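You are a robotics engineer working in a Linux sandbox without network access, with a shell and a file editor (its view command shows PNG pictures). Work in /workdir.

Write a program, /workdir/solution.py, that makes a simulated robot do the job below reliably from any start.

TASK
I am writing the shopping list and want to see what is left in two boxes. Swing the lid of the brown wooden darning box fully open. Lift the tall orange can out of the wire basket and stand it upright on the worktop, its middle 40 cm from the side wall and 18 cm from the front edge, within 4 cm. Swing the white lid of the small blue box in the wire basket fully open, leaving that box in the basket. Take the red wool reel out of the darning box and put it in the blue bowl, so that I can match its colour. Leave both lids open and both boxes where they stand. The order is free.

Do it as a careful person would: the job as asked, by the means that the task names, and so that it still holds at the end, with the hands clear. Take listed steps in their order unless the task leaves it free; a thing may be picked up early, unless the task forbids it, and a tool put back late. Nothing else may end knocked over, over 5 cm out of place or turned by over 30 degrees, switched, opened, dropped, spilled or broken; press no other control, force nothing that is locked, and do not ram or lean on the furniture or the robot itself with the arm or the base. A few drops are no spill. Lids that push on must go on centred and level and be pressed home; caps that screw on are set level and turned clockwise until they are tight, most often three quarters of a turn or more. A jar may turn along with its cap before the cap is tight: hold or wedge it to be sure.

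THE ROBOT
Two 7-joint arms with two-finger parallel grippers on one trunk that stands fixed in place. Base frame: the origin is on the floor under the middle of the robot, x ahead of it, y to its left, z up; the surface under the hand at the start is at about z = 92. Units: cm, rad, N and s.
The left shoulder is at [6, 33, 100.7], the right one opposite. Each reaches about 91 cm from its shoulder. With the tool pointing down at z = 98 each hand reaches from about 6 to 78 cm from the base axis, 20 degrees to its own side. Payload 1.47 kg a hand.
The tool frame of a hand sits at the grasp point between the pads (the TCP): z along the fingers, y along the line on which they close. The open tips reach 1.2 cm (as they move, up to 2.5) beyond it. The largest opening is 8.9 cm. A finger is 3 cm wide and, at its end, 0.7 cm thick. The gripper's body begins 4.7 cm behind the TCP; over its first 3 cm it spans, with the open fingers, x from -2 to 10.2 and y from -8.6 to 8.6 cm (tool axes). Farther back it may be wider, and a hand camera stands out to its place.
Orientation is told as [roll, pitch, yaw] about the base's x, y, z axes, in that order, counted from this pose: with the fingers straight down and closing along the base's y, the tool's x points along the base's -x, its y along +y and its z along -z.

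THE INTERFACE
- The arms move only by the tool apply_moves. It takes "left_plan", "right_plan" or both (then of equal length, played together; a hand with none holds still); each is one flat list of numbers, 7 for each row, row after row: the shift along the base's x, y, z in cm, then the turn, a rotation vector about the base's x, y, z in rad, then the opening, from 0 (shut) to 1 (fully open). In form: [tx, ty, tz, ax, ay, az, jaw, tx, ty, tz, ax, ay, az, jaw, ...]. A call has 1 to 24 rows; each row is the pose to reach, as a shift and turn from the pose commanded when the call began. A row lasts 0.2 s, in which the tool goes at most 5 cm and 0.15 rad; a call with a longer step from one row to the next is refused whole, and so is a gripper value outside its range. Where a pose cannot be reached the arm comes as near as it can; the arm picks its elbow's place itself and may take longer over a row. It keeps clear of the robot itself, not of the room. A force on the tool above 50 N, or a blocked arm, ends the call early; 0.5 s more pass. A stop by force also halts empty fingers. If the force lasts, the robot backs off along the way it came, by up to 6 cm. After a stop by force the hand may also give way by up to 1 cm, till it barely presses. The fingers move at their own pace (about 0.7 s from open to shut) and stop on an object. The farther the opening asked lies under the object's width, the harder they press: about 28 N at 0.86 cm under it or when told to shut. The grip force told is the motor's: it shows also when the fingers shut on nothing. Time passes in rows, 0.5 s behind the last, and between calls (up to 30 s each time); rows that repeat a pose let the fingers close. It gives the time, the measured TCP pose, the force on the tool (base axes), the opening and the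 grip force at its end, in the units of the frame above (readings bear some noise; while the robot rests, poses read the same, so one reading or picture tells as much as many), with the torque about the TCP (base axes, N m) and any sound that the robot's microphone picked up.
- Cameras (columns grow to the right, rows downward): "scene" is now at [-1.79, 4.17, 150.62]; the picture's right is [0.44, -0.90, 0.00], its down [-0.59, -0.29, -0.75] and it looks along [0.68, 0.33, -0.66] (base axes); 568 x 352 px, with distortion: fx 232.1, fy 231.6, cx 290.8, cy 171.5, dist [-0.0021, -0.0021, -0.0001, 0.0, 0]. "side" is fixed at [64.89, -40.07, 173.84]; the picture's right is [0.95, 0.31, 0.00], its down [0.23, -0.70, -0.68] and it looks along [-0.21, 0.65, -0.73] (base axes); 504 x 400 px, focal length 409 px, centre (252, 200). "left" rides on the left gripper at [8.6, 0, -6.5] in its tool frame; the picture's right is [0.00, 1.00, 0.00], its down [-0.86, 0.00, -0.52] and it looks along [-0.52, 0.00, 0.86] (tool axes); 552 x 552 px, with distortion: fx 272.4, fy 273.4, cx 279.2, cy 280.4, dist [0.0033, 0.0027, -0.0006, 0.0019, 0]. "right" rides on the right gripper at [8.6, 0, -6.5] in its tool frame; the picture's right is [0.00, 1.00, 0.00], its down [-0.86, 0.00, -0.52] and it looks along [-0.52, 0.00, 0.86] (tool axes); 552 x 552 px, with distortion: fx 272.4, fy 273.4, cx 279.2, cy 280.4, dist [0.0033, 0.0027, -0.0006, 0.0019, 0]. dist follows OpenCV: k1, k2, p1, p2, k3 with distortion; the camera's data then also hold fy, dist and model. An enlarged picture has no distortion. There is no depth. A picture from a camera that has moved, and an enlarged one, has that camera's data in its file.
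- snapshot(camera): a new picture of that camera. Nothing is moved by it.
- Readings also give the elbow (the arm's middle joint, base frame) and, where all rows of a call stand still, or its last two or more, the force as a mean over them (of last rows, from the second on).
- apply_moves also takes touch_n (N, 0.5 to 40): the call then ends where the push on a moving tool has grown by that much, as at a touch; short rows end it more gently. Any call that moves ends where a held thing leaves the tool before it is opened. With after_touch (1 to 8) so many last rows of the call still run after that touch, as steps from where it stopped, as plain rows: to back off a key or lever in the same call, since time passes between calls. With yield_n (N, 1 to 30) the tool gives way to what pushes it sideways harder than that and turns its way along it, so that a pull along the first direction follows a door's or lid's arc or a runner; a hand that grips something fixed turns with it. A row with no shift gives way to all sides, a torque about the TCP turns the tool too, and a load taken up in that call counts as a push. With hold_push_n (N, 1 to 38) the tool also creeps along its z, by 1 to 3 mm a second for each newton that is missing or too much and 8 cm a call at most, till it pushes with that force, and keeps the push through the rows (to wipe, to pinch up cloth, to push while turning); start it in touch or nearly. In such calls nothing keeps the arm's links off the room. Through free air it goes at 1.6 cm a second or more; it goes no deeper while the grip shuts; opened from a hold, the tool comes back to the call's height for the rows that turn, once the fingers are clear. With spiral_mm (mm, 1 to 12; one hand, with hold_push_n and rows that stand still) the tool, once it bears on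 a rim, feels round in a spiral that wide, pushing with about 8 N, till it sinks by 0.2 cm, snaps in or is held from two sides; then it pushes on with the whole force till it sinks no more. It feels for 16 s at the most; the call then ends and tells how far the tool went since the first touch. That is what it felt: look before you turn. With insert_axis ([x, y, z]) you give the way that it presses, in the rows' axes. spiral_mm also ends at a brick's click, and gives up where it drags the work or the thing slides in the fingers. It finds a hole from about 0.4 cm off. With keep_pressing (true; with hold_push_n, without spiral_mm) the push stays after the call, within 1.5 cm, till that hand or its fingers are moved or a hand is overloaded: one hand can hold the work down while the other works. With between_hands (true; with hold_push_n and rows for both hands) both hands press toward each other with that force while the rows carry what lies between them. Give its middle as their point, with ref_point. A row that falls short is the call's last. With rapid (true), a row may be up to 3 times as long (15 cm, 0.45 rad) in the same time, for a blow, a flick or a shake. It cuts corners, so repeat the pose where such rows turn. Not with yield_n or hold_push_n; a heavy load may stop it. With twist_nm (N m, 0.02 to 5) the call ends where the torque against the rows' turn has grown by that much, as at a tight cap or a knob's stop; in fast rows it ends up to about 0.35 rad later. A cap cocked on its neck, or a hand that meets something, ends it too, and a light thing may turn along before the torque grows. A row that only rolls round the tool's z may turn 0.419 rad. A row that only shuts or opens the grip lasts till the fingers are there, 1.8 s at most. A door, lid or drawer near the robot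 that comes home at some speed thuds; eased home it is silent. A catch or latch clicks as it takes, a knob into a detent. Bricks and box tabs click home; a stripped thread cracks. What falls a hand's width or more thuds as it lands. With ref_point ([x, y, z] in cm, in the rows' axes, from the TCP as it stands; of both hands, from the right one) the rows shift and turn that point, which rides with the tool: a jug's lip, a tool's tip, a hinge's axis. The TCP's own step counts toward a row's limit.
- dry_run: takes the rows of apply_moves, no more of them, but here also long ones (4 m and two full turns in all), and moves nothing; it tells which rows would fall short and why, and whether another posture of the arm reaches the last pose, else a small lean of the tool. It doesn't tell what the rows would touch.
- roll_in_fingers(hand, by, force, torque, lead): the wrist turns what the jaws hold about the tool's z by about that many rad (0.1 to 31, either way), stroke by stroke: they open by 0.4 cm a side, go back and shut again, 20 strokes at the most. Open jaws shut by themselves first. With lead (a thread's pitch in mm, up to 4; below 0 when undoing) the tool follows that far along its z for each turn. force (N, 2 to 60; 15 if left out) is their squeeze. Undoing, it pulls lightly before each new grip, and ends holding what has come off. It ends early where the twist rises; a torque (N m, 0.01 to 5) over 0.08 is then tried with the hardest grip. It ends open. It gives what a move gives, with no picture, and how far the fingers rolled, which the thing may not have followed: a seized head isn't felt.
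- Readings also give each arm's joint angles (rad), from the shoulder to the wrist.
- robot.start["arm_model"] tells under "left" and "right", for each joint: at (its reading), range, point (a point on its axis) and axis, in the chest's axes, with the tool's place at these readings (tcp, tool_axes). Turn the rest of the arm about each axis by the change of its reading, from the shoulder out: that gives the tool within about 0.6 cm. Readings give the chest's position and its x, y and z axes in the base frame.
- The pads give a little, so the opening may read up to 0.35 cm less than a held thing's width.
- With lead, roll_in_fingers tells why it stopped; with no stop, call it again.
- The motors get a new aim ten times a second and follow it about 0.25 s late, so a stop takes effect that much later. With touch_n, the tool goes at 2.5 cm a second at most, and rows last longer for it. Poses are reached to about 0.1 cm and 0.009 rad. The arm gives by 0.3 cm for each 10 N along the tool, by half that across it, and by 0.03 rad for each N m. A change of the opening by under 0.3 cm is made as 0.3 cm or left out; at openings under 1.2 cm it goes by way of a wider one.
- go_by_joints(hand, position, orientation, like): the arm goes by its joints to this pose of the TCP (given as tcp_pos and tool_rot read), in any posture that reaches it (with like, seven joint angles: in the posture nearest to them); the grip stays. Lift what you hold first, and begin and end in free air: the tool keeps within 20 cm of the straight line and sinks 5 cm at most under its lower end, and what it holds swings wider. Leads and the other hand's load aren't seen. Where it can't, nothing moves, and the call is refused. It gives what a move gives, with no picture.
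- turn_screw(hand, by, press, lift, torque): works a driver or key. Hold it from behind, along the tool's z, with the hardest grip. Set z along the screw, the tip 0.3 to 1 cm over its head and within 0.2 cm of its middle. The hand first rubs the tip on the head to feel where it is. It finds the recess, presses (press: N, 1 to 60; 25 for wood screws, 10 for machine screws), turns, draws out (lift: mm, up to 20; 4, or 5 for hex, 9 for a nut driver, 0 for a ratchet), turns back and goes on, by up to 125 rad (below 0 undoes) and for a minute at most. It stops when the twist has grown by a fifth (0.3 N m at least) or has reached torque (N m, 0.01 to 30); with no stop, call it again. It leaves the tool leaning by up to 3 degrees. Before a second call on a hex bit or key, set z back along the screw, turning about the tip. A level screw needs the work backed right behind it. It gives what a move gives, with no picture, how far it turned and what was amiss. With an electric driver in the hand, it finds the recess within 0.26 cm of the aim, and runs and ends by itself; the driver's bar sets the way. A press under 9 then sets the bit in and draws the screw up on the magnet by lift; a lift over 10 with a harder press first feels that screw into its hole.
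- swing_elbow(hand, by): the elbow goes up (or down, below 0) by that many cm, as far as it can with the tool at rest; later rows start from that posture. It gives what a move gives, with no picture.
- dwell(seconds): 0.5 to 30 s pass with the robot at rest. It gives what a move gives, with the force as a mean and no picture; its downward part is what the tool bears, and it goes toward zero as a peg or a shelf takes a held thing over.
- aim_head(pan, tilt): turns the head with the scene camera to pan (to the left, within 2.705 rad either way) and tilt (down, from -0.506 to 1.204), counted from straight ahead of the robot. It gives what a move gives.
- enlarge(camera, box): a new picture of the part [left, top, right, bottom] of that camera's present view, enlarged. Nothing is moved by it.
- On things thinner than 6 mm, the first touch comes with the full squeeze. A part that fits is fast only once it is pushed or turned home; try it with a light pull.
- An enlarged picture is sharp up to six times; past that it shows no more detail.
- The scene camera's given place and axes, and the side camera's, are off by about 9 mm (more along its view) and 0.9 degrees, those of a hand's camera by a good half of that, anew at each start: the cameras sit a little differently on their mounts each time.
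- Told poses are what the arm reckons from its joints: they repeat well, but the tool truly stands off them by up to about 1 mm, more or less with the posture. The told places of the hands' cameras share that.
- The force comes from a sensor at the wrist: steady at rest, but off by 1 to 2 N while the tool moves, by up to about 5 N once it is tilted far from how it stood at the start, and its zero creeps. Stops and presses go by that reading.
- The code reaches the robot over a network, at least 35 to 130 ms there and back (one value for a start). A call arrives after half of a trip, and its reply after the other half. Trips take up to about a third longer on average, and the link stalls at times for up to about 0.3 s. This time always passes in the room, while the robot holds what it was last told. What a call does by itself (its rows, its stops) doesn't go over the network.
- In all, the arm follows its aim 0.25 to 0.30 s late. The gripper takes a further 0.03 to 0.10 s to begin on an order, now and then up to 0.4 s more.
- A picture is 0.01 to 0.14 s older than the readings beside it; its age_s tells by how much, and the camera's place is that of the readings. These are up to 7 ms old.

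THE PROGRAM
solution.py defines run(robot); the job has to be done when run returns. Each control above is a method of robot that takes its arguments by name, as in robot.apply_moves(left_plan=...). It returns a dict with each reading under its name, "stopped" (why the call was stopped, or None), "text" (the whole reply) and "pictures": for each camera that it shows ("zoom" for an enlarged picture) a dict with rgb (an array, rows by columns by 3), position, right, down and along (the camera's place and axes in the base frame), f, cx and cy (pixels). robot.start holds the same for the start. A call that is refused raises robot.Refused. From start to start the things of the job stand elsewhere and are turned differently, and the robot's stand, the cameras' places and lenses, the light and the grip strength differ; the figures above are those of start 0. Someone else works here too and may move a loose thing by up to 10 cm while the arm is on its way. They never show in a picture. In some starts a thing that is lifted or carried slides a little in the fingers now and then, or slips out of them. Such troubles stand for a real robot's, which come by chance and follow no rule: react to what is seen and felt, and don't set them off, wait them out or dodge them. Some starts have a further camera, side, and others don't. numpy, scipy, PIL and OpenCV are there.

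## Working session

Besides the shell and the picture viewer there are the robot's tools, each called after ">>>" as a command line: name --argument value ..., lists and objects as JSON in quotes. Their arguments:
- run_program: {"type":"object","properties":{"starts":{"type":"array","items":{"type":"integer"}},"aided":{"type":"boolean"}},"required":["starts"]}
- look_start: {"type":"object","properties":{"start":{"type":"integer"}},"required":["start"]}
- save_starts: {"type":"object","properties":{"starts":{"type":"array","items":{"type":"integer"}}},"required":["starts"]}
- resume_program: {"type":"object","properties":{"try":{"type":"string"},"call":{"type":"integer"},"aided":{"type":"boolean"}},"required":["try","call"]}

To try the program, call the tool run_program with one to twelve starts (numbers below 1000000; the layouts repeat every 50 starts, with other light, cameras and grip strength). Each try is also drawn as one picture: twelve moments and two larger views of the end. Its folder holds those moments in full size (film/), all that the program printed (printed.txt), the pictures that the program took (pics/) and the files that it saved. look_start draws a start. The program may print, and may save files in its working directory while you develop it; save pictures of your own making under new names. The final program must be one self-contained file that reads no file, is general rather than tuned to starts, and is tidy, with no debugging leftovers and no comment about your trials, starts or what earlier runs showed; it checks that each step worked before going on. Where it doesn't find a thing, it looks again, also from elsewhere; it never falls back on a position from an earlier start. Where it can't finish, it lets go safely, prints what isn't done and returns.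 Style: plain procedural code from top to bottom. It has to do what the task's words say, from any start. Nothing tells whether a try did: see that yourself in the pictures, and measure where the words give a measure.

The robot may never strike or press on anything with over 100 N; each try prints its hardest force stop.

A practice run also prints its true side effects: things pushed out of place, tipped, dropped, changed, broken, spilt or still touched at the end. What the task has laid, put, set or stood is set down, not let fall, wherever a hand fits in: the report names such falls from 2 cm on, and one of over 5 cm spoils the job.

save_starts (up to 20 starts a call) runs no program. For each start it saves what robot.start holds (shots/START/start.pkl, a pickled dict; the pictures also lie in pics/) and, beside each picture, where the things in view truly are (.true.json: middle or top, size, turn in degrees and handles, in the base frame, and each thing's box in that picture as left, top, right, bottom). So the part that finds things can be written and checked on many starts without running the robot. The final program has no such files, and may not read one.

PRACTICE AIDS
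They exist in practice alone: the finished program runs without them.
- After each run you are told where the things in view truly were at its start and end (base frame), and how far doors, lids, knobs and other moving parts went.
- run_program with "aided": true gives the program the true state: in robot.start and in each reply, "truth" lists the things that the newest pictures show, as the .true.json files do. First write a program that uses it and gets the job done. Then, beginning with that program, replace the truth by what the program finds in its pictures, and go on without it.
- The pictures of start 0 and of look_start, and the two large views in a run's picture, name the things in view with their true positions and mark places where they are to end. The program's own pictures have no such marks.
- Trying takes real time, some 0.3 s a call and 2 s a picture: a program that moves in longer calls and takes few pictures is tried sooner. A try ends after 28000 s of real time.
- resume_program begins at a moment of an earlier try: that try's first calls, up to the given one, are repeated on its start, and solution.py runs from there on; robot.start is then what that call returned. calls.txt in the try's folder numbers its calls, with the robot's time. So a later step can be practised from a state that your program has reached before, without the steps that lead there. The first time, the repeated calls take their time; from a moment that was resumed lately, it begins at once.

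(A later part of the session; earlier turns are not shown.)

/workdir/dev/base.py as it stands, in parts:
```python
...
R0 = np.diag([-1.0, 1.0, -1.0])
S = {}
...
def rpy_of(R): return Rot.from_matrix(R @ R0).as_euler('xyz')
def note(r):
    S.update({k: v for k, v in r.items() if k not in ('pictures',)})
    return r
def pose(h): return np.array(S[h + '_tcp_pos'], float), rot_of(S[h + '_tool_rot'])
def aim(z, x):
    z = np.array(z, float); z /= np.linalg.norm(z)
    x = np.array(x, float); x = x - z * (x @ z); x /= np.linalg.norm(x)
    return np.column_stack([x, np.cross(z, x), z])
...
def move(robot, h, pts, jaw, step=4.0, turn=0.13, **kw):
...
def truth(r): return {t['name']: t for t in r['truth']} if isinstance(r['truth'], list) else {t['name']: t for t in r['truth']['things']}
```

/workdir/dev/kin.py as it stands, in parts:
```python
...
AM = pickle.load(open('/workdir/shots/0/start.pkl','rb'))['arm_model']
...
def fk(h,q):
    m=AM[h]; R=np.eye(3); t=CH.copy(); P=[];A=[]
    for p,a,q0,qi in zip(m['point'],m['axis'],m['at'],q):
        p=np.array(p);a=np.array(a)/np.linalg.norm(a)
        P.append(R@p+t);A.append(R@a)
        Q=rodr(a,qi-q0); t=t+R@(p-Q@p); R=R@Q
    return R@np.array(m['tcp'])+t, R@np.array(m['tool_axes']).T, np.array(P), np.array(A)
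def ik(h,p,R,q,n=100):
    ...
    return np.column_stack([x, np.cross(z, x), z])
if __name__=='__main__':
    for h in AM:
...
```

```bash
cd /workdir; cat dev/base.py > solution.py; cat >> solution.py <<'E'
def run(robot):
    note(robot.start)
    move(robot, 'right', [((35, -10, 120), R0)], 1.0)
    RL = aim((0.52, -0.86, 0), (1, 0, 0))
    note(robot.go_by_joints(hand='left', position=[35 - 4, 20, 128], orientation=list(rpy_of(RL))))
    p = robot.snapshot(camera='left')['pictures']['left']
    print(p['position'], p['along'], p['right'])
    n = [0]
    def show(R, jaw):
        c = np.array([p['position'][0] + 6, -10, p['position'][2] - 8])
        move(robot, 'right', [(c, R)] * 5, jaw)
        z = robot.snapshot(camera='left')['pictures']['left']
        z = robot.enlarge(camera='left', box=[p['cx'] - 130, p['cy'] - 180, p['cx'] + 130, p['cy'] + 80])['pictures']['zoom']
        tp, tR = pose('right')
        pickle.dump((z, tp, tR, S['right_opening']), open('g_%d.pkl' % n[0], 'wb')); n[0] += 1
    show(R0, 1.0); show(R0, 0.0)
    Rz = Rot.from_rotvec([0, 0, -np.pi / 2]).as_matrix() @ R0
    show(Rz, 0.0); show(Rz, 0.5); show(Rz, 1.0)
    move(robot, 'left', [((25, 30, 128), RL)], 1.0)
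    Rs = aim((0, 0.7, -0.7), (0, -1, 0))
    move(robot, 'right', [((42, -10, 115), Rz), ((42, -14, 106), Rs)], 1.0)
    robot.snapshot(camera='right')
    robot.enlarge(camera='right', box=[130, 100, 430, 400])
E
```

```text
(no output)
```

>>> run_program --starts '[0]'

```text
start 0: the program ran to its end; ended at 28 s after 22 calls; force stops 0; side effects: none; picture: runs/007_start0/film.png
truly, at the start (base frame, cm): darning box lid middle [51.6, 4.0, 99.4], turned to -0.0 degrees (shut 0.0, open 105.0); deodorant can middle [79.6, 48.1, 102.5], turned -40.0 degrees; corner worktop top [50.0, 20.0, 92.0], turned -90.0 degrees; cotton bud box lid middle [72.1, 54.9, 99.9], turned to 24.3 degrees (shut 0.0, open 110.0); wool bowl top [66.0, 24.0, 92.5], turned -90.0 degrees; darning box middle [52.0, 4.0, 95.5], turned -90.0 degrees
truly, at the end (base frame, cm): darning box lid middle [51.6, 4.0, 99.4], turned to -0.0 degrees (shut 0.0, open 105.0); deodorant can middle [79.6, 48.1, 102.5], turned -40.0 degrees; corner worktop top [50.0, 20.0, 92.0], turned -90.0 degrees; cotton bud box lid middle [72.1, 54.9, 99.9], turned to 24.3 degrees (shut 0.0, open 110.0); wool bowl top [66.0, 24.0, 92.5], turned -90.0 degrees; darning box middle [52.0, 4.0, 95.5], turned -90.0 degrees; china duck middle [77.0, -3.9, 98.5], turned -50.0 degrees; nail brush middle [77.7, -4.8, 96.6], turned -50.0 degrees; sink plug middle [44.4, -33.3, 75.0], turned -90.0 degrees; tap lever middle [79.1, -32.9, 101.1], turned to -0.0 degrees (shut 0.0, open 28.0); soap bar middle [82.3, -17.1, 93.7], turned -26.0 degrees; soap saucer middle [82.6, -17.2, 92.9], turned -90.0 degrees
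truly, parts that move: darning box lid turns from 0 (shut) to 105 (open) degrees: -0 at the start, -0 to -0 on the way, -0 at the end; cotton bud box lid turns from 0 (shut) to 110 (open) degrees: 24.3 at the start, 24.3 to 24.3 on the way, 24.3 at the end; tap lever turns from 0 (shut) to 28 (open) degrees: -0 at the start, -0 to -0 on the way, -0 at the end
[ 35.04  30.04 127.94] [-0. -1.  0.] [-0.01  0.    1.  ]
STOP stopped in row 24 (right hand): the arm was blocked (forearm on something outside); the commanded pose is now the measured one
```

```bash
cd /workdir; ls runs/007_start0 runs/007_start0/pics; cat > dev/grip.py <<'E'
import pickle,numpy as np,cv2
ims=[]
for i in range(5):
    z,tp,tR,op=pickle.load(open(f'runs/007_start0/g_{i}.pkl','rb'))
    im=z['rgb']; 
    lat=1 if i>=2 else 0
    # resample onto tool plane
    s=24; U=np.arange(-12*s,12*s)/s; V=np.arange(-22*s,4*s)/s
    uu,vv=np.meshgrid(U,V)
    P=tp+uu[...,None]*tR[:,lat]+vv[...,None]*tR[:,2]-z['position']
    d=P@z['along']; mx=z['cx']+z['f']*(P@z['right'])/d; my=z['cy']+z['f']*(P@z['down'])/d
    o=cv2.remap(im,mx.astype('f4'),my.astype('f4'),cv2.INTER_CUBIC)
    o=(255*(o/255.)**0.6).astype('u1')
    for k in range(-12,13,2): cv2.line(o,((k+12)*s,0),((k+12)*s,o.shape[0]),(255,0,0) if k==0 else (0,200,0),1); cv2.putText(o,str(k),((k+12)*s+2,12),0,0.4,(255,255,0))
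    for k in range(-22,5,2): cv2.line(o,(0,(k+22)*s),(o.shape[1],(k+22)*s),(255,0,0) if k==0 else (0,200,0),1); cv2.putText(o,str(k),(2,(k+22)*s-2),0,0.4,(255,255,0))
    ims.append(o); print(op)
ims.append(ims[0]*0)
cv2.imwrite('dev/m.png',np.vstack([np.hstack(ims[:3]),np.hstack(ims[3:])])[...,::-1])
E
python3 dev/grip.py
```

```text
runs/007_start0:
calls.txt
film
film.png
g_0.pkl
g_1.pkl
g_2.pkl
g_3.pkl
g_4.pkl
pics
printed.txt
solution.py

runs/007_start0/pics:
000_left.json
000_left.png
000_right.json
000_right.png
000_scene.json
000_scene.png
000_side.json
000_side.png
004_left.json
004_left.png
006_left.json
006_left.png
007_zoom.json
007_zoom.png
009_left.json
009_left.png
010_zoom.json
010_zoom.png
013_left.json
013_left.png
014_zoom.json
014_zoom.png
016_left.json
016_left.png
017_zoom.json
017_zoom.png
019_left.json
019_left.png
020_zoom.json
020_zoom.png
024_right.json
024_right.png
025_zoom.json
025_zoom.png
8.88
0.0
0.0
4.4
8.88
```

View /workdir/dev/m.png

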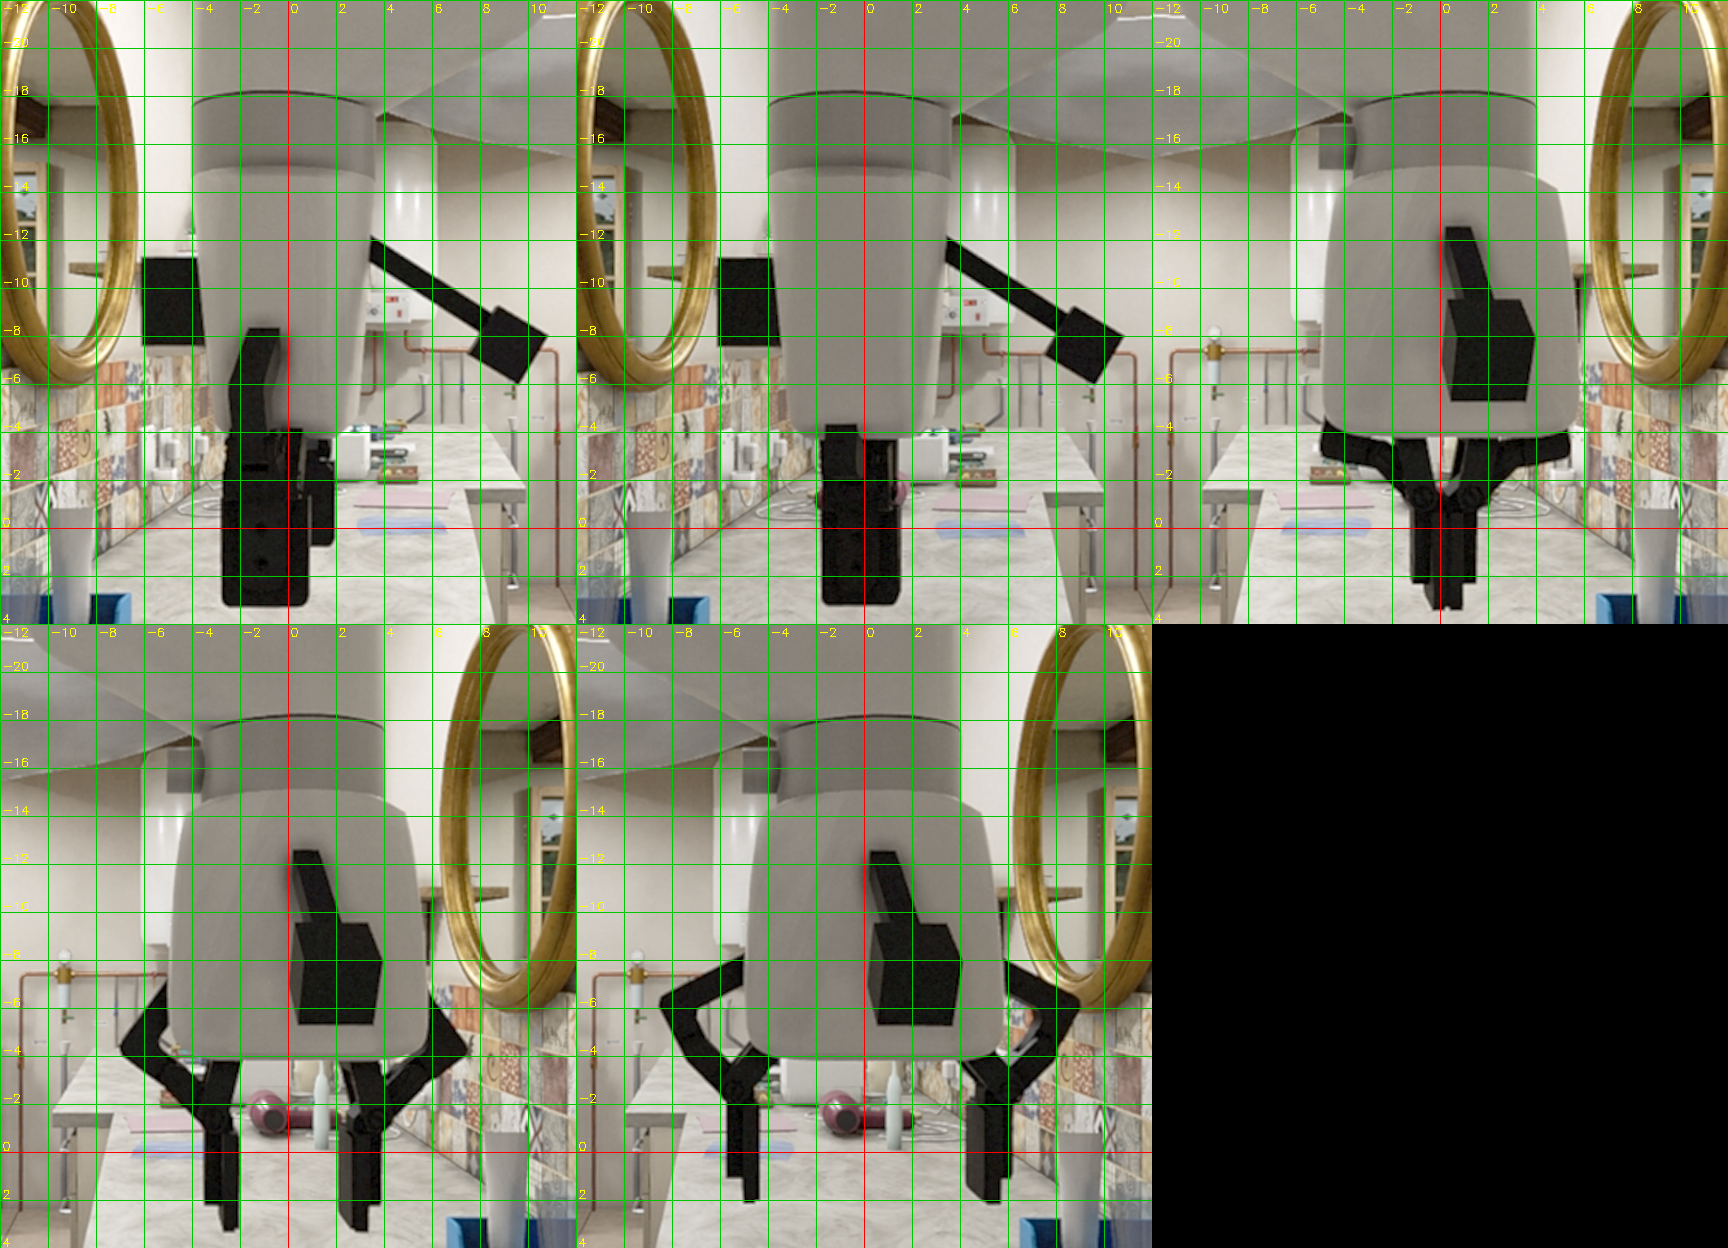

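View /workdir/runs/007_start0/film.png

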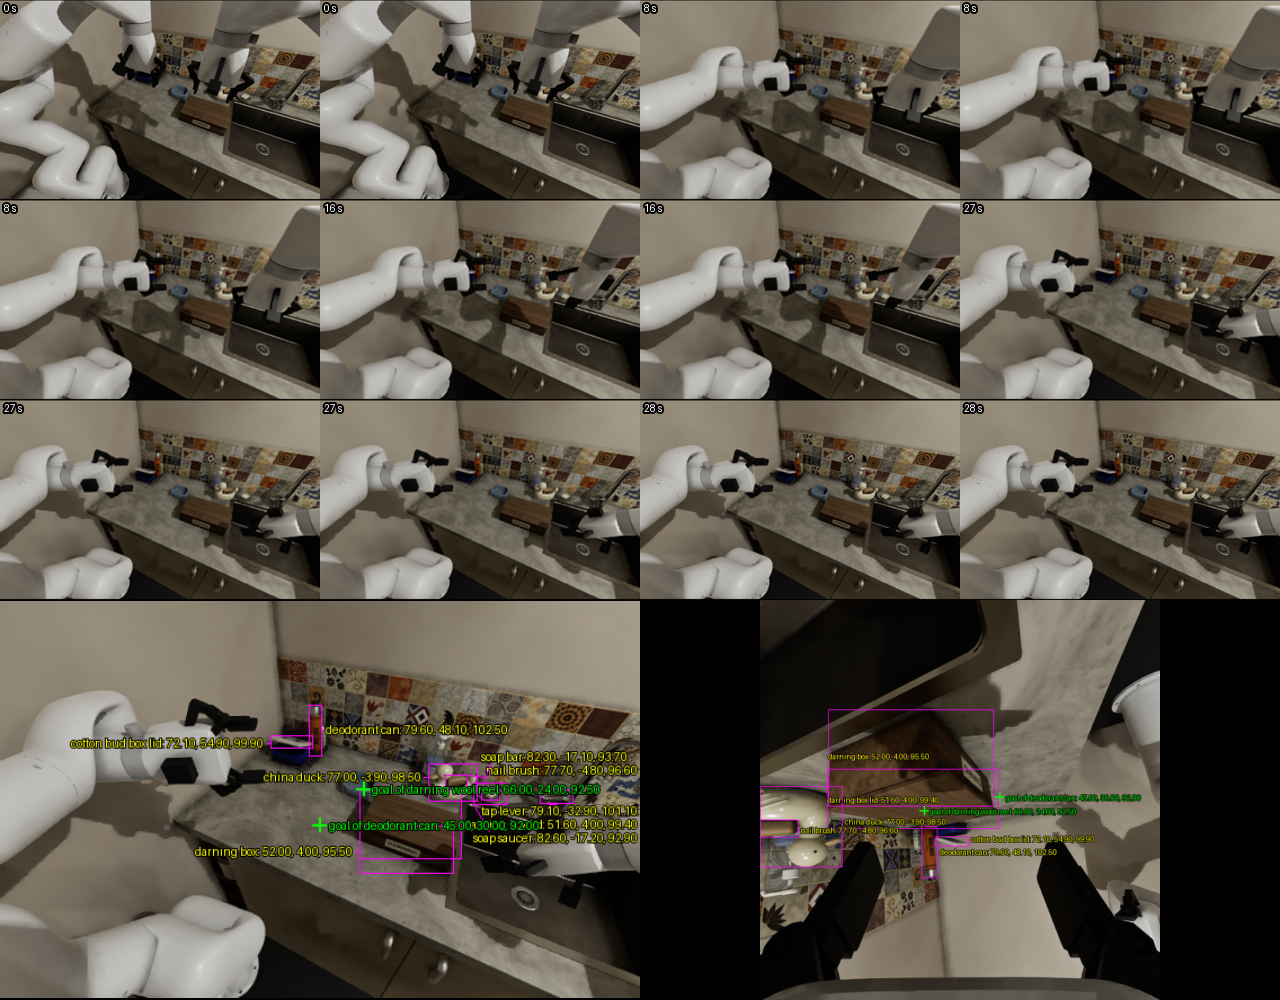

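```bash
cd /workdir; cat >> dev/kin.py <<'E'
def track(h,q,pts,step=1.0):
    q=np.array(q,float); p,R,_,_=fk(h,q); out=[]
    for t,Q in pts:
        t=np.array(t,float); rv=Rot.from_matrix(Q@R.T).as_rotvec()
        n=max(1,int(np.ceil(max(np.linalg.norm(t-p)/step,np.linalg.norm(rv)/0.04))))
        for i in range(1,n+1):
            q=ik(h,p+(t-p)*i/n,Rot.from_rotvec(rv*i/n).as_matrix()@R,q)
            if q is None: return None
            out.append(q)
        p,R=t,Q
    return np.array(out)
E
cd dev; python3 - <<'E'
from kin import *
print(track('left',AM['left']['at'],[((52,42,122),R0)])[-1], [1.946, -0.559, -1.445, 1.1, -0.627, 2.032, -2.929])
Rf = aim((0.7, 0, -0.7), (0.7, 0, 0.7))
print(track('left',[-0.372, -0.377, 0.0, 2.138, 0.424, 0.675, -0.609],[((62,50,110),Rf)])[-1], [-0.307, -0.106, -0.023, 2.094, 0.548, 0.456, -0.74])
Rz = Rot.from_rotvec([0, 0, -np.pi / 2]).as_matrix() @ R0
Rs = aim((0, 0.7, -0.7), (0, -1, 0))
Q=track('right',AM['right']['at'],[((35,-10,120),R0),((41,-10,120),R0),((41,-10,120),Rz)])
print(Q[-1],fk('right',Q[-1])[2]); print(Rz,Rs)
Q=track('right',Q[-1],[((42,-10,115),Rz),((42,-14,106),Rs)])
print(Q[-1],fk('right',Q[-1])[2])
import pickle
for s in range(50):
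    d=pickle.load(open(f'../shots/{s}/start.pkl','rb')); print(s,d['left_joint angles'],d['left_elbow'],d['right_joint angles'])
E
```

```text
[ 1.92 -0.43 -1.61  1.12 -0.46  1.96 -3.02] [1.946, -0.559, -1.445, 1.1, -0.627, 2.032, -2.929]
[-0.32 -0.11 -0.01  2.1   0.55  0.45 -0.74] [-0.307, -0.106, -0.023, 2.094, 0.548, 0.456, -0.74]
[ 0.73 -0.1  -0.14  1.48 -0.01  1.77 -0.98] [[  6.   -33.   100.7 ]
 [  6.   -33.   100.7 ]
 [  3.74 -35.04 129.84]
 [  8.06 -32.11 130.38]
 [ 34.7  -14.26 144.68]
 [ 34.7  -14.26 144.68]
 [ 41.01 -10.   134.98]]
[[-0.  1.  0.]
 [ 1.  0.  0.]
 [ 0.  0. -1.]] [[ 0.   -1.    0.  ]
 [-0.71  0.    0.71]
 [-0.71 -0.   -0.71]]Traceback (most recent call last):
  File "<stdin>", line 10, in <module>
TypeError: 'NoneType' object is not subscriptable
```

```bash
cd /workdir/dev; python3 - <<'E'
import pickle
for s in range(50):
    d=pickle.load(open(f'../shots/{s}/start.pkl','rb')); print(s,d['left_tcp_pos'],d['left_joint angles'],d['left_elbow'],d['right_tcp_pos'],d['right_joint angles'][:3])
E
```

```text
0 [28.73, 26.59, 125.81] [1.213, -0.679, -0.4, 1.653, -0.29, 2.11, -2.398] [2.8, 47.39, 126.5] [31.82, 3.7, 125.82] [0.956, 0.152, 0.0]
1 [33.79, 37.66, 125.8] [-1.129, -0.559, 0.501, 1.569, 0.293, 2.054, 2.588] [3.29, 21.4, 127.99] [31.93, 3.44, 125.77] [0.972, 0.141, -0.024]
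2 [31.52, 40.69, 129.86] [-1.011, -0.435, 0.387, 1.384, 0.19, 2.155, 2.595] [3.5, 25.2, 129.3] [31.47, 5.83, 125.81] [0.946, 0.234, 0.063]
3 [29.72, 25.52, 125.81] [1.038, -0.599, -0.349, 1.641, -0.222, 2.061, -2.499] [1.21, 44.6, 127.7] [32.02, -0.31, 125.82] [0.78, 0.016, 0.12]
4 [27.47, 27.97, 129.4] [1.789, -0.792, -0.464, 1.442, -0.482, 2.377, -2.053] [12.1, 49.69, 124.6] [31.87, -2.83, 125.82] [0.892, -0.061, -0.028]
5 [26.4, 38.05, 129.39] [-1.012, -0.611, 0.305, 1.51, 0.218, 2.206, 2.51] [0.58, 21.41, 127.6] [32.03, 0.41, 125.78] [0.789, 0.04, 0.126]
6 [30.05, 25.13, 125.8] [0.874, -0.557, -0.279, 1.637, -0.164, 2.039, -2.581] [-0.11, 42.5, 128.19] [31.62, -4.82, 125.83] [0.745, -0.12, 0.077]
7 [33.06, 51.13, 125.77] [-0.929, -0.314, 0.234, 1.482, 0.077, 1.967, 2.464] [4.5, 28.92, 130.08] [32.02, 1.38, 125.83] [0.789, 0.072, 0.148]
8 [29.97, 40.45, 129.15] [-1.011, -0.501, 0.353, 1.459, 0.199, 2.147, 2.546] [2.4, 23.8, 128.8] [31.87, 3.51, 125.82] [0.967, 0.143, -0.017]
9 [22.63, 22.66, 132.28] [0.969, -0.51, -0.169, 1.36, -0.108, 2.281, -2.391] [1.2, 41.5, 128.81] [45.94, -5.44, 125.81] [0.545, 0.387, 0.119]
10 [28.06, 27.25, 128.51] [1.182, -0.621, -0.386, 1.525, -0.271, 2.185, -2.442] [2.91, 45.89, 127.39] [31.99, 1.47, 125.84] [0.789, 0.073, 0.15]
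11 [19.29, 25.57, 134.54] [0.942, -0.531, -0.138, 1.257, -0.105, 2.409, -2.398] [0.49, 41.8, 128.6] [32.04, 1.86, 125.82] [0.787, 0.089, 0.161]
12 [37.1, 47.7, 125.84] [-1.426, -0.354, 0.667, 1.422, 0.239, 1.99, 2.45] [8.29, 26.29, 129.6] [31.78, 3.4, 125.82] [0.733, 0.143, 0.271]
13 [21.76, 32.48, 131.36] [1.201, -0.728, -0.297, 1.433, -0.298, 2.396, -2.386] [1.7, 48.2, 125.91] [31.8, 3.89, 125.86] [0.864, 0.155, 0.119]
14 [33.87, 37.58, 125.87] [-1.21, -0.581, 0.532, 1.562, 0.323, 2.07, 2.55] [4.19, 20.6, 127.68] [32.05, 0.42, 125.8] [0.705, 0.042, 0.215]
15 [27.69, 37.09, 129.86] [-0.998, -0.576, 0.34, 1.463, 0.229, 2.215, 2.571] [1.1, 22.1, 128.01] [32.02, 0.87, 125.78] [0.707, 0.056, 0.223]
16 [32.06, 39.09, 125.8] [-1.114, -0.579, 0.443, 1.6, 0.267, 2.059, 2.532] [2.71, 21.2, 127.81] [32.04, -0.72, 125.85] [0.798, 0.003, 0.096]
17 [25.3, 29.88, 128.41] [1.335, -0.761, -0.374, 1.56, -0.337, 2.276, -2.306] [4.0, 49.59, 125.28] [32.03, 0.95, 125.73] [0.709, 0.059, 0.225]
18 [23.45, 21.89, 133.97] [0.894, -0.417, -0.148, 1.229, -0.084, 2.323, -2.44] [2.19, 39.01, 129.63] [31.97, 2.19, 125.8] [0.719, 0.099, 0.246]
19 [27.01, 28.38, 128.57] [1.096, -0.642, -0.349, 1.543, -0.255, 2.196, -2.478] [1.41, 45.9, 127.11] [31.39, 6.06, 125.86] [0.949, 0.241, 0.065]
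20 [27.11, 28.19, 130.14] [1.328, -0.641, -0.414, 1.44, -0.321, 2.276, -2.365] [4.79, 46.79, 127.1] [32.03, 0.08, 125.82] [0.824, 0.028, 0.082]
21 [19.6, 25.37, 132.05] [0.972, -0.613, -0.143, 1.421, -0.113, 2.327, -2.365] [-0.51, 43.79, 127.71] [32.03, 0.02, 125.82] [0.791, 0.026, 0.117]
22 [29.16, 40.71, 128.86] [-1.03, -0.527, 0.339, 1.489, 0.201, 2.145, 2.515] [2.1, 23.11, 128.5] [32.02, 0.64, 125.79] [0.707, 0.047, 0.218]
23 [31.11, 41.86, 125.81] [-0.799, -0.506, 0.248, 1.614, 0.133, 2.016, 2.616] [0.09, 25.1, 128.81] [32.04, 0.83, 125.78] [0.709, 0.054, 0.222]
24 [29.57, 25.77, 125.88] [1.206, -0.642, -0.412, 1.634, -0.276, 2.091, -2.412] [3.12, 46.59, 127.03] [31.99, -1.58, 125.81] [0.803, -0.023, 0.075]
25 [29.53, 40.41, 129.83] [-1.025, -0.492, 0.353, 1.426, 0.197, 2.173, 2.543] [2.59, 23.89, 128.88] [31.79, 3.89, 125.83] [0.867, 0.159, 0.117]
26 [23.07, 31.65, 131.88] [1.189, -0.675, -0.321, 1.391, -0.291, 2.379, -2.423] [2.1, 47.0, 126.71] [31.87, 3.36, 125.79] [0.976, 0.138, -0.028]
27 [25.08, 30.06, 128.83] [1.332, -0.752, -0.37, 1.541, -0.335, 2.29, -2.311] [3.99, 49.4, 125.4] [31.88, 2.86, 125.84] [0.728, 0.122, 0.258]
28 [23.98, 21.25, 129.2] [0.937, -0.55, -0.157, 1.522, -0.098, 2.162, -2.395] [0.22, 42.28, 128.39] [46.09, -4.04, 125.74] [0.691, 0.534, -0.225]
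29 [32.15, 49.78, 125.76] [-1.073, -0.377, 0.321, 1.518, 0.127, 1.981, 2.421] [4.51, 26.8, 129.81] [32.03, 1.43, 125.79] [0.789, 0.073, 0.15]
30 [31.27, 23.61, 125.77] [1.293, -0.588, -0.468, 1.595, -0.286, 2.066, -2.384] [4.9, 45.49, 127.69] [31.67, -4.67, 130.1] [0.721, 0.021, 0.119]
31 [18.09, 26.44, 134.84] [0.965, -0.552, -0.134, 1.246, -0.108, 2.44, -2.374] [0.42, 42.4, 128.4] [31.47, 5.88, 125.86] [0.946, 0.236, 0.063]
32 [20.41, 24.69, 133.11] [0.96, -0.553, -0.15, 1.342, -0.11, 2.344, -2.386] [0.4, 42.4, 128.38] [31.98, 1.97, 125.79] [0.789, 0.091, 0.161]
33 [25.58, 29.64, 125.89] [1.077, -0.763, -0.323, 1.702, -0.265, 2.157, -2.452] [-0.4, 48.4, 125.28] [31.98, -0.01, 125.8] [0.824, 0.026, 0.082]
34 [28.68, 26.67, 128.7] [0.991, -0.559, -0.328, 1.511, -0.206, 2.15, -2.55] [1.21, 43.4, 128.21] [31.88, 2.91, 125.78] [0.728, 0.126, 0.258]
35 [37.4, 43.18, 125.8] [-1.203, -0.38, 0.581, 1.461, 0.225, 1.995, 2.58] [6.3, 25.61, 129.51] [32.01, 1.72, 125.8] [0.714, 0.084, 0.239]
36 [22.08, 23.31, 133.45] [0.946, -0.487, -0.161, 1.293, -0.103, 2.328, -2.407] [1.3, 40.89, 129.01] [31.66, 4.83, 125.8] [0.848, 0.194, 0.168]
37 [23.69, 21.71, 131.35] [0.913, -0.499, -0.15, 1.401, -0.093, 2.231, -2.414] [0.81, 40.99, 128.91] [31.84, 3.76, 125.81] [0.864, 0.155, 0.117]
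38 [27.51, 27.8, 125.79] [1.023, -0.681, -0.325, 1.681, -0.237, 2.105, -2.498] [-0.2, 46.32, 126.57] [31.93, -2.66, 125.77] [0.897, -0.056, -0.031]
39 [27.17, 28.24, 125.83] [1.244, -0.75, -0.384, 1.677, -0.314, 2.152, -2.361] [2.6, 49.21, 125.5] [31.81, 3.55, 125.72] [0.969, 0.145, -0.017]
40 [27.18, 28.19, 128.33] [1.25, -0.679, -0.391, 1.546, -0.302, 2.213, -2.388] [3.31, 47.5, 126.61] [31.99, 1.8, 125.81] [0.661, 0.089, 0.3]
41 [21.54, 32.71, 128.49] [1.197, -0.833, -0.29, 1.599, -0.297, 2.33, -2.351] [0.7, 50.6, 124.2] [32.05, 0.05, 125.8] [0.824, 0.028, 0.082]
42 [37.67, 40.5, 125.82] [-1.293, -0.443, 0.651, 1.466, 0.291, 2.021, 2.583] [6.7, 23.7, 129.01] [31.94, 1.93, 125.8] [0.791, 0.089, 0.161]
43 [25.26, 38.73, 125.91] [-1.012, -0.721, 0.274, 1.707, 0.211, 2.122, 2.449] [-1.0, 19.1, 126.1] [31.86, 3.55, 125.8] [0.967, 0.145, -0.014]
44 [25.65, 29.59, 125.9] [1.147, -0.777, -0.342, 1.698, -0.286, 2.168, -2.41] [0.61, 49.21, 125.1] [31.67, 5.0, 125.9] [0.913, 0.201, 0.086]
45 [21.25, 23.97, 133.52] [0.974, -0.513, -0.164, 1.302, -0.11, 2.344, -2.388] [1.18, 41.6, 128.81] [31.77, 4.27, 125.8] [0.873, 0.173, 0.12]
46 [20.37, 24.71, 132.56] [0.963, -0.572, -0.148, 1.381, -0.112, 2.327, -2.379] [0.09, 42.9, 128.1] [32.04, 0.71, 125.87] [0.789, 0.051, 0.133]
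47 [20.51, 24.62, 134.95] [0.963, -0.48, -0.159, 1.208, -0.108, 2.405, -2.4] [1.6, 40.79, 129.11] [32.09, 0.51, 125.76] [0.962, 0.042, -0.056]
48 [23.78, 21.48, 133.64] [1.023, -0.422, -0.206, 1.241, -0.115, 2.313, -2.384] [3.1, 39.8, 129.51] [32.03, -1.63, 125.81] [0.785, -0.023, 0.091]
49 [26.69, 28.69, 125.85] [1.189, -0.752, -0.365, 1.684, -0.297, 2.152, -2.393] [1.6, 48.88, 125.5] [46.04, -4.4, 125.8] [0.611, 0.49, 0.03]
```

```bash
cd /workdir/dev; cat > t1.py <<'E'
from kin import *
def fork(phi,side=-1): return aim((np.cos(phi),0,-np.sin(phi)),(0,side,0))
def best(h,p,R):
    rs=[]
    rng=np.random.default_rng(0)
    for i in range(40):
        q0=np.array([0,0,0,1.8,0,1.2,0])+rng.normal(size=7)*[.7,.4,.7,.4,1,.6,1.5]
        q=ik(h,np.array(p,float),R,q0)
        if q is not None: rs.append(q)
    rs.sort(key=lambda q:-fk(h,q)[2][3][2])
    return rs
for bx,by in [(36.3,3),(38,8),(43,13),(57,-1.7),(57,7.8),(52,13),(47,0)]:
  for ph0,ph1 in [(45,55)]:
    pts=[]
    for th in np.radians(np.linspace(0,105,15)):
        ph=np.radians(ph0+(ph1-ph0)*th/np.radians(105))
        pts.append((np.array([bx+7.5-15.5*np.cos(th),by+6,99.2+15.5*np.sin(th)]),fork(ph)))
    print(bx,by,ph0,ph1)
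    rs=best('left',*pts[0])
    for q in rs[:2]:
        Q=track('left',q,pts)
        P=fk('left',q)[2]
        print('  ',q,'elbow',P[3],'wrist',P[5],'->',None if Q is None else (Q[-1],fk('left',Q[-1])[2][3]))
E
python3 t1.py
```

```text
36.3 3 45 55
   [ 0.09 -0.53  1.1   2.37  2.76 -0.75  3.02] elbow [ -7.16  29.51 127.17] wrist [ 11.48   1.45 117.28] -> (array([ 0.14,  0.18,  0.74,  1.43,  2.53, -1.2 ,  2.53]), array([ 14.44,  28.25, 128.85]))
   [ 0.09 -0.53  1.1   2.37  2.76 -0.75  3.02] elbow [ -7.16  29.51 127.17] wrist [ 11.48   1.45 117.28] -> (array([ 0.14,  0.18,  0.74,  1.43,  2.53, -1.2 ,  2.53]), array([ 14.45,  28.25, 128.85]))
38 8 45 55
   [ 0.34 -0.55  0.8   2.52  2.66 -0.71  3.02] elbow [ -6.76  33.44 127.59] wrist [ 13.18   6.45 117.28] -> (array([ 0.38,  0.08,  0.26,  1.48,  2.73, -1.1 ,  2.3 ]), array([ 12.39,  29.04, 129.5 ]))
   [ 0.34 -0.55  0.8   2.52  2.66 -0.71  3.02] elbow [ -6.76  33.44 127.59] wrist [ 13.18   6.45 117.28] -> (array([ 0.38,  0.08,  0.26,  1.48,  2.73, -1.1 ,  2.3 ]), array([ 12.39,  29.04, 129.5 ]))
43 13 45 55
   [ 0.51 -0.52  0.45  2.6   2.44 -0.65  3.02] elbow [ -4.25  36.03 128.49] wrist [ 18.18  11.45 117.28] -> (array([ 0.58,  0.16, -0.2 ,  1.36,  2.93, -1.06,  2.01]), array([ 14.71,  28.57, 128.82]))
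   [ 0.51 -0.52  0.45  2.6   2.44 -0.65  3.02] elbow [ -4.25  36.03 128.48] wrist [ 18.18  11.45 117.28] -> (array([ 0.58,  0.16, -0.2 ,  1.36,  2.93, -1.06,  2.01]), array([ 14.71,  28.57, 128.82]))
57 -1.7 45 55
   [ 0.61 -0.15  0.08  2.36 -1.05  0.53 -0.05] elbow [  6.35  32.22 130.46] wrist [ 31.3   11.91 116.4 ] -> (array([ 0.56,  0.34, -0.06,  1.33, -0.32,  0.95, -0.95]), array([ 18.71,  25.47, 126.54]))
   [ 0.81 -0.15 -0.12  2.35 -1.09  0.56 -0.03] elbow [  6.94  32.88 130.45] wrist [ 31.41  11.92 116.49] -> (array([ 0.71,  0.35, -0.26,  1.33, -0.23,  0.93, -1.  ]), array([ 18.1 ,  24.36, 126.49]))
57 7.8 45 55
   [ 0.48 -0.34 -0.03  2.56 -1.06  0.37 -0.21] elbow [  1.76  35.38 130.07] wrist [ 30.42  21.24 115.52] -> (array([ 0.62,  0.19, -0.3 ,  1.56, -0.18,  0.83, -1.15]), array([ 15.45,  28.16, 128.51]))
   [ 0.47 -0.34 -0.02  2.56 -1.06  0.37 -0.21] elbow [  1.73  35.33 130.07] wrist [ 30.41  21.25 115.51] -> (array([ 0.62,  0.19, -0.3 ,  1.56, -0.19,  0.83, -1.15]), array([ 15.46,  28.18, 128.51]))
52 13 45 55
   [ 0.37 -0.28  0.38  2.43  2.25 -0.54  3.02] elbow [  2.16  32.41 130.21] wrist [ 27.18  11.45 117.28] -> (array([ 0.33,  0.61, -0.03,  0.68,  2.98, -1.27,  1.89]), array([ 26.01,  26.25, 121.68]))
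   [ 0.37 -0.28  0.38  2.43  2.25 -0.54  3.02] elbow [  2.16  32.41 130.21] wrist [ 27.18  11.45 117.28] -> (array([ 0.33,  0.61, -0.03,  0.68,  2.98, -1.27,  1.89]), array([ 26.01,  26.25, 121.68]))
47 0 45 55
   [ 0.44 -0.    0.74  2.23  2.11 -0.87 -2.84] elbow [  7.95  28.15 130.01] wrist [ 19.97  -1.27 115.08] -> None
   [ 0.92 -0.44 -0.03  2.6  -1.03  0.71  0.04] elbow [  1.41  39.3  129.43] wrist [ 21.78  13.61 116.88] -> (array([ 0.95, -0.  , -0.38,  1.76, -0.41,  0.89, -0.82]), array([ 10.33,  30.26, 130.02]))
```

```bash
cd /workdir; cat >> dev/base.py <<'E'
UP = np.array([0, 0, 1.0])
def tip_reach(w):
    y = w / 2 - 0.89
    return np.sqrt(5.5 ** 2 - y ** 2) - 3.0
def joints_to(robot, h, p, R, like):
    r = note(robot.go_by_joints(hand=h, position=[float(v) for v in p], orientation=[float(v) for v in rpy_of(R)], like=[float(v) for v in like]))
    print('joints', h, np.array(p), S[h + '_joint angles'], S[h + '_elbow'], r['stopped'])
    return r
def fork_pose(hinge, back, th, phi, r, n, w):
    side = np.cross(UP, back)
    R = aim(np.cos(phi) * back - np.sin(phi) * UP, -side)
    d = -np.cos(th) * back + np.sin(th) * UP
    nn = np.sin(th) * back + np.cos(th) * UP
    tip = hinge + r * d + n * nn
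    return tip - R[:, 2] * tip_reach(w) - R[:, 1] * w / 2, R
def say(tag, r, *names):
    T = truth(r)
    print(tag, r['time_s'], r['stopped'], r['left_tcp_pos'], 'F', r['left_ft_force'], 'q', r['left_joint angles'], [(n, T[n].get('now'), T[n].get('centre')) for n in names if n in T])
E
cat dev/base.py > solution.py; cat >> solution.py <<'E'
def run(robot):
    note(robot.start)
    T = truth(robot.start)
    move(robot, 'right', [((32, -25, 128), R0)], 1.0)
    H = np.array(T['darning box lid']['pivot']) + [0, 5, 0]
    back = np.array([1.0, 0, 0]); w = 3.6; jaw = w / 8.9
    phi = np.radians(50)
    p, R = fork_pose(H, back, 0, phi, 15.15, -1.8, w)
    az = np.arctan2(33 - p[1], p[0] - 6)
    joints_to(robot, 'left', p + [-3, 0, 14], R, [az, -0.3, 0, 2.3, -0.8, 0.7, -0.3])
    r = move(robot, 'left', [(p + [-3, 0, 0], R)], jaw); say('pre', r)
    robot.snapshot(camera='left'); robot.snapshot(camera='side')
    r = move(robot, 'left', [(p, R)], jaw, step=1.0); say('at', r, 'darning box', 'darning box lid')
    robot.snapshot(camera='left')
    for ths in ([3, 6, 10, 14], [20, 30, 40, 50], [60, 70, 80], [85, 90], [95], [100], [105], [108]):
        pts = []
        for t in ths:
            th = np.radians(t); ph = np.radians(50 + 8 * t / 105)
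            rad = np.interp(t, [0, 10, 25, 105], [15.15, 15.15, 14.2, 12.8])
            rel = ph - th
            n = -0.2 - max(0, np.tan(rel)) * (15.8 - rad)
            pts.append(fork_pose(H, back, th, ph, rad, n, w))
        r = move(robot, 'left', pts, jaw, step=1.0); say(ths[-1], r, 'darning box', 'darning box lid')
        if ths[-1] in (14, 50, 105): robot.snapshot(camera='left'); robot.snapshot(camera='side')
    p, R = pose('left')
    r = move(robot, 'left', [(p + [-1, 0, 5], R), (p + [-10, 0, 8], R)], 0.7, step=2.0); say('out', r, 'darning box', 'darning box lid')
    c = np.array(T['darning box']['centre'])
    Rv = aim((0.52, 0, -0.86), (1, 0, 0))
    r = move(robot, 'left', [(c + [-6, 0, 24], Rv)], 1.0); say('view', r)
    robot.snapshot(camera='left'); robot.enlarge(camera='left', box=[130, 130, 430, 430]); r = robot.snapshot(camera='side')
    print(truth(r))
E
```

```text
(no output)
```

>>> run_program --starts '[0]' --aided true

```text
start 0: the program ran to its end; ended at 26 s after 26 calls; force stops 0; side effects: none; picture: runs/008_start0/film.png
truly, at the start (base frame, cm): darning box lid middle [51.6, 4.0, 99.4], turned to -0.0 degrees (shut 0.0, open 105.0); deodorant can middle [79.6, 48.1, 102.5], turned -40.0 degrees; corner worktop top [50.0, 20.0, 92.0], turned -90.0 degrees; cotton bud box lid middle [72.1, 54.9, 99.9], turned to 24.3 degrees (shut 0.0, open 110.0); wool bowl top [66.0, 24.0, 92.5], turned -90.0 degrees; darning box middle [52.0, 4.0, 95.5], turned -90.0 degrees
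truly, at the end (base frame, cm): darning box lid middle [62.0, 3.9, 106.8], turned to 104.9 degrees (shut 0.0, open 105.0); deodorant can middle [79.6, 48.1, 102.5], turned -40.0 degrees; corner worktop top [50.0, 20.0, 92.0], turned -90.0 degrees; cotton bud box lid middle [72.1, 54.9, 99.9], turned to 24.3 degrees (shut 0.0, open 110.0); darning wool reel middle [48.7, -4.4, 93.3], turned 146.0 degrees; wool bowl top [66.0, 24.0, 92.5], turned -90.0 degrees; darning box middle [52.2, 4.0, 95.5], turned -91.0 degrees; darning wool reel middle [49.1, 6.6, 93.3], turned 57.0 degrees; darning wool reel middle [49.1, 1.2, 93.3], turned -20.0 degrees; darning wool reel middle [49.0, 12.4, 93.3], turned -124.0 degrees; darning wool reel middle [55.4, 6.5, 93.3], turned -122.0 degrees; darning wool reel middle [55.5, 1.3, 93.3], turned -14.0 degrees; darning wool reel middle [55.3, -4.5, 93.3], turned -141.0 degrees; darning wool reel middle [55.5, 12.3, 93.3], turned -41.0 degrees; wool bowl middle [66.0, 24.0, 94.0], turned -90.0 degrees; china duck middle [77.0, -3.9, 98.5], turned -50.0 degrees
truly, parts that move: darning box lid turns from 0 (shut) to 105 (open) degrees: -0 at the start, -0 to 105 on the way, 104.9 at the end; cotton bud box lid turns from 0 (shut) to 110 (open) degrees: 24.3 at the start, 24.3 to 24.3 on the way, 24.3 at the end; hand soap bottle pump slides from 0 (shut) to 13 (open) mm: -0 at the start, -0 to -0 on the way, -0 at the end
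0, 95.5]), ('darning box lid', 88.1, [59.7, 3.9, 107.1])]
95 17.7 None [60.64, 9.02, 115.17] F [-0.6, -0.3, 0.0] q [0.625, 0.026, -0.131, 1.689, -0.319, 0.934, -0.949] [('darning box', None, [52.2, 4.0, 95.5]), ('darning box lid', 93.1, [60.4, 3.9, 107.1])]
100 18.7 None [61.8, 8.96, 114.99] F [-0.5, -0.1, -0.3] q [0.616, 0.072, -0.136, 1.637, -0.298, 0.949, -0.972] [('darning box', None, [52.2, 4.0, 95.5]), ('darning box lid', 98.2, [61.1, 3.9, 107.0])]
105 19.7 None [62.82, 8.95, 114.65] F [-0.6, 0.1, 0.5] q [0.604, 0.105, -0.14, 1.604, -0.278, 0.948, -0.995] [('darning box', None, [52.2, 4.0, 95.5]), ('darning box lid', 102.9, [61.7, 3.9, 106.8])]
108 20.6 None [63.5, 9.06, 114.37] F [-2.0, -0.5, 0.5] q [0.599, 0.122, -0.141, 1.593, -0.278, 0.935, -1.002] [('darning box', None, [52.3, 4.0, 95.6]), ('darning box lid', 105.0, [62.2, 3.9, 106.7])]
out 22.8 None [53.56, 9.07, 122.36] F [0.0, -0.5, -0.9] q [0.653, -0.133, -0.059, 1.648, -0.337, 1.168, -0.923] [('darning box', None, [52.2, 4.0, 95.5]), ('darning box lid', 104.9, [62.0, 3.9, 106.8])]
view 26.1 None [45.97, 3.98, 119.56] F [-0.4, 0.3, -0.8] q [0.637, -0.236, 0.129, 1.81, -0.368, 1.18, 0.845] []
{'darning box lid': {'name': 'darning box lid', 'centre': [62.0, 3.9, 106.8], 'handles': [[63.9, 3.9, 114.2]], 'moves': 'turns', 'axis': [0.01, 1.0, 0.0], 'pivot': [59.7, 3.9, 99.2], 'now': 104.9, 'shut_open': [0.0, 105.0]}, 'deodorant can': {'name': 'deodorant can', 'centre': [79.6, 48.1, 102.5], 'size': [4.5, 4.5, 20.3], 'yaw': -40.0, 'tilt': 0, 'foot_top_z': [92.4, 112.7]}, 'corner worktop': {'name': 'corner worktop', 'top': [50.0, 20.0, 92.0], 'size': [50.0, 40.0], 'yaw': -90.0}, 'cotton bud box lid': {'name': 'cotton bud box lid', 'centre': [72.1, 54.9, 99.9], 'handles': [[67.7, 54.8, 101.8]], 'moves': 'turns', 'axis':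 [-0.02, 1.0, 0.0], 'pivot': [76.1, 55.0, 97.4], 'now': 24.3, 'shut_open': [0.0, 110.0]}, 'darning wool reel': {'name': 'darning wool reel', 'centre': [55.5, 12.3, 93.3], 'size': [4.8, 4.6, 1.6], 'yaw': -41.0, 'tilt': 0, 'foot_top_z': [92.5, 94.1]}, 'wool bowl': {'name': 'wool bowl', 'centre': [66.0, 24.0, 94.0], 'size': [11.0, 11.0, 4.0], 'yaw': -90.0, 'tilt': 0, 'foot_top_z': [92.0, 96.0]}, 'darning box': {'name': 'darning box', 'centre': [52.2, 4.0, 95.5], 'size': [24.0, 15.0, 7.0], 'yaw': -91.0, 'tilt': 0, 'foot_top_z': [92.0, 99.0]}, 'china duck': {'name': 'china duck', 'centre': [77.0, -3.9, 98.5], 'size': [18.3, 8.9, 13.0], 'yaw': -50.0, 'tilt': 0, 'foot_top_z': [92.0, 104.9]}}
```

```bash
cd /workdir; cut -c1-300 runs/008_start0/printed.txt | head -20; ls runs/008_start0/pics | grep png | tr '\n' ' '; cat > dev/mont.py <<'E'
import sys,cv2,numpy as np
def mont(ims,cols,out,cell=(552,552)):
    o=[]
    for im in ims:
        s=min(cell[0]/im.shape[1],cell[1]/im.shape[0]); r=cv2.resize(im,None,fx=s,fy=s,interpolation=cv2.INTER_AREA if s<1 else cv2.INTER_CUBIC)
        c=np.zeros((cell[1],cell[0],3),'u1'); c[:r.shape[0],:r.shape[1]]=r[:cell[1],:cell[0]]; o.append(c)
    while len(o)%cols: o.append(o[0]*0)
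    cv2.imwrite(out,np.vstack([np.hstack(o[i:i+cols]) for i in range(0,len(o),cols)]))
if __name__=='__main__':
    cols=int(sys.argv[1]); sz=int(sys.argv[2]); ims=[]
    for f in sys.argv[3:]:
        im=cv2.imread(f); cv2.putText(im,'/'.join(f.split('/')[-3::2]),(4,16),0,0.5,(0,255,255),1); ims.append(im)
    mont(ims,cols,'/workdir/dev/m.png',(sz,sz))
E
python3 dev/mont.py 4 450 $(ls runs/008_start0/pics/*.png | grep -v /000_)
```

```text
joints left [ 41.17   9.   114.41] [0.745, -0.562, 0.049, 2.286, -0.552, 0.967, -0.562] [-2.4, 40.39, 128.28] None
pre 6.4 None [41.15, 8.96, 100.42] F [0.0, -0.6, 0.1] q [0.639, -0.487, 0.101, 2.602, -0.749, 0.611, -0.295] []
at 7.9 None [44.19, 8.96, 100.42] F [-0.4, 0.2, -0.4] q [0.602, -0.4, 0.072, 2.538, -0.777, 0.565, -0.318] [('darning box', None, [52.1, 4.0, 95.5]), ('darning box lid', -0.0, [51.7, 4.0, 99.4])]
14 9.8 None [44.66, 9.07, 105.01] F [-2.2, -0.1, -0.5] q [0.649, -0.438, 0.038, 2.445, -0.66, 0.684, -0.459] [('darning box', None, [52.1, 4.0, 95.5]), ('darning box lid', 13.1, [52.0, 4.0, 101.2])]
50 12.7 None [50.47, 8.97, 112.46] F [-1.2, 0.0, -0.7] q [0.672, -0.286, -0.047, 2.098, -0.487, 0.864, -0.712] [('darning box', None, [52.2, 4.0, 95.5]), ('darning box lid', 48.7, [54.7, 4.0, 105.3])]
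80 15.2 None [57.17, 9.04, 115.25] F [0.0, 0.3, -0.3] q [0.649, -0.089, -0.112, 1.824, -0.377, 0.911, -0.883] [('darning box', None, [52.2, 4.0, 95.5]), ('darning box lid', 78.4, [58.4, 3.9, 107.0])]
90 16.7 None [59.43, 8.99, 115.28] F [-0.7, 0.1, -0.5] q [0.635, -0.014, -0.124, 1.737, -0.351, 0.929, -0.916] [('darning box', None, [52.2, 4.0, 95.5]), ('darning box lid', 88.1, [59.7, 3.9, 107.1])]
95 17.7 None [60.64, 9.02, 115.17] F [-0.6, -0.3, 0.0] q [0.625, 0.026, -0.131, 1.689, -0.319, 0.934, -0.949] [('darning box', None, [52.2, 4.0, 95.5]), ('darning box lid', 93.1, [60.4, 3.9, 107.1])]
100 18.7 None [61.8, 8.96, 114.99] F [-0.5, -0.1, -0.3] q [0.616, 0.072, -0.136, 1.637, -0.298, 0.949, -0.972] [('darning box', None, [52.2, 4.0, 95.5]), ('darning box lid', 98.2, [61.1, 3.9, 107.0])]
105 19.7 None [62.82, 8.95, 114.65] F [-0.6, 0.1, 0.5] q [0.604, 0.105, -0.14, 1.604, -0.278, 0.948, -0.995] [('darning box', None, [52.2, 4.0, 95.5]), ('darning box lid', 102.9, [61.7, 3.9, 106.8])]
108 20.6 None [63.5, 9.06, 114.37] F [-2.0, -0.5, 0.5] q [0.599, 0.122, -0.141, 1.593, -0.278, 0.935, -1.002] [('darning box', None, [52.3, 4.0, 95.6]), ('darning box lid', 105.0, [62.2, 3.9, 106.7])]
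out 22.8 None [53.56, 9.07, 122.36] F [0.0, -0.5, -0.9] q [0.653, -0.133, -0.059, 1.648, -0.337, 1.168, -0.923] [('darning box', None, [52.2, 4.0, 95.5]), ('darning box lid', 104.9, [62.0, 3.9, 106.8])]
view 26.1 None [45.97, 3.98, 119.56] F [-0.4, 0.3, -0.8] q [0.637, -0.236, 0.129, 1.81, -0.368, 1.18, 0.845] []
{'darning box lid': {'name': 'darning box lid', 'centre': [62.0, 3.9, 106.8], 'handles': [[63.9, 3.9, 114.2]], 'moves': 'turns', 'axis': [0.01, 1.0, 0.0], 'pivot': [59.7, 3.9, 99.2], 'now': 104.9, 'shut_open': [0.0, 105.0]}, 'deodorant can': {'name': 'deodorant can', 'centre': [79.6, 48.1, 102.5], '
000_left.png 000_right.png 000_scene.png 000_side.png 005_left.png 006_side.png 008_left.png 010_left.png 011_side.png 014_left.png 015_side.png 022_left.png 023_side.png 028_left.png 029_zoom.png 030_side.png 
```

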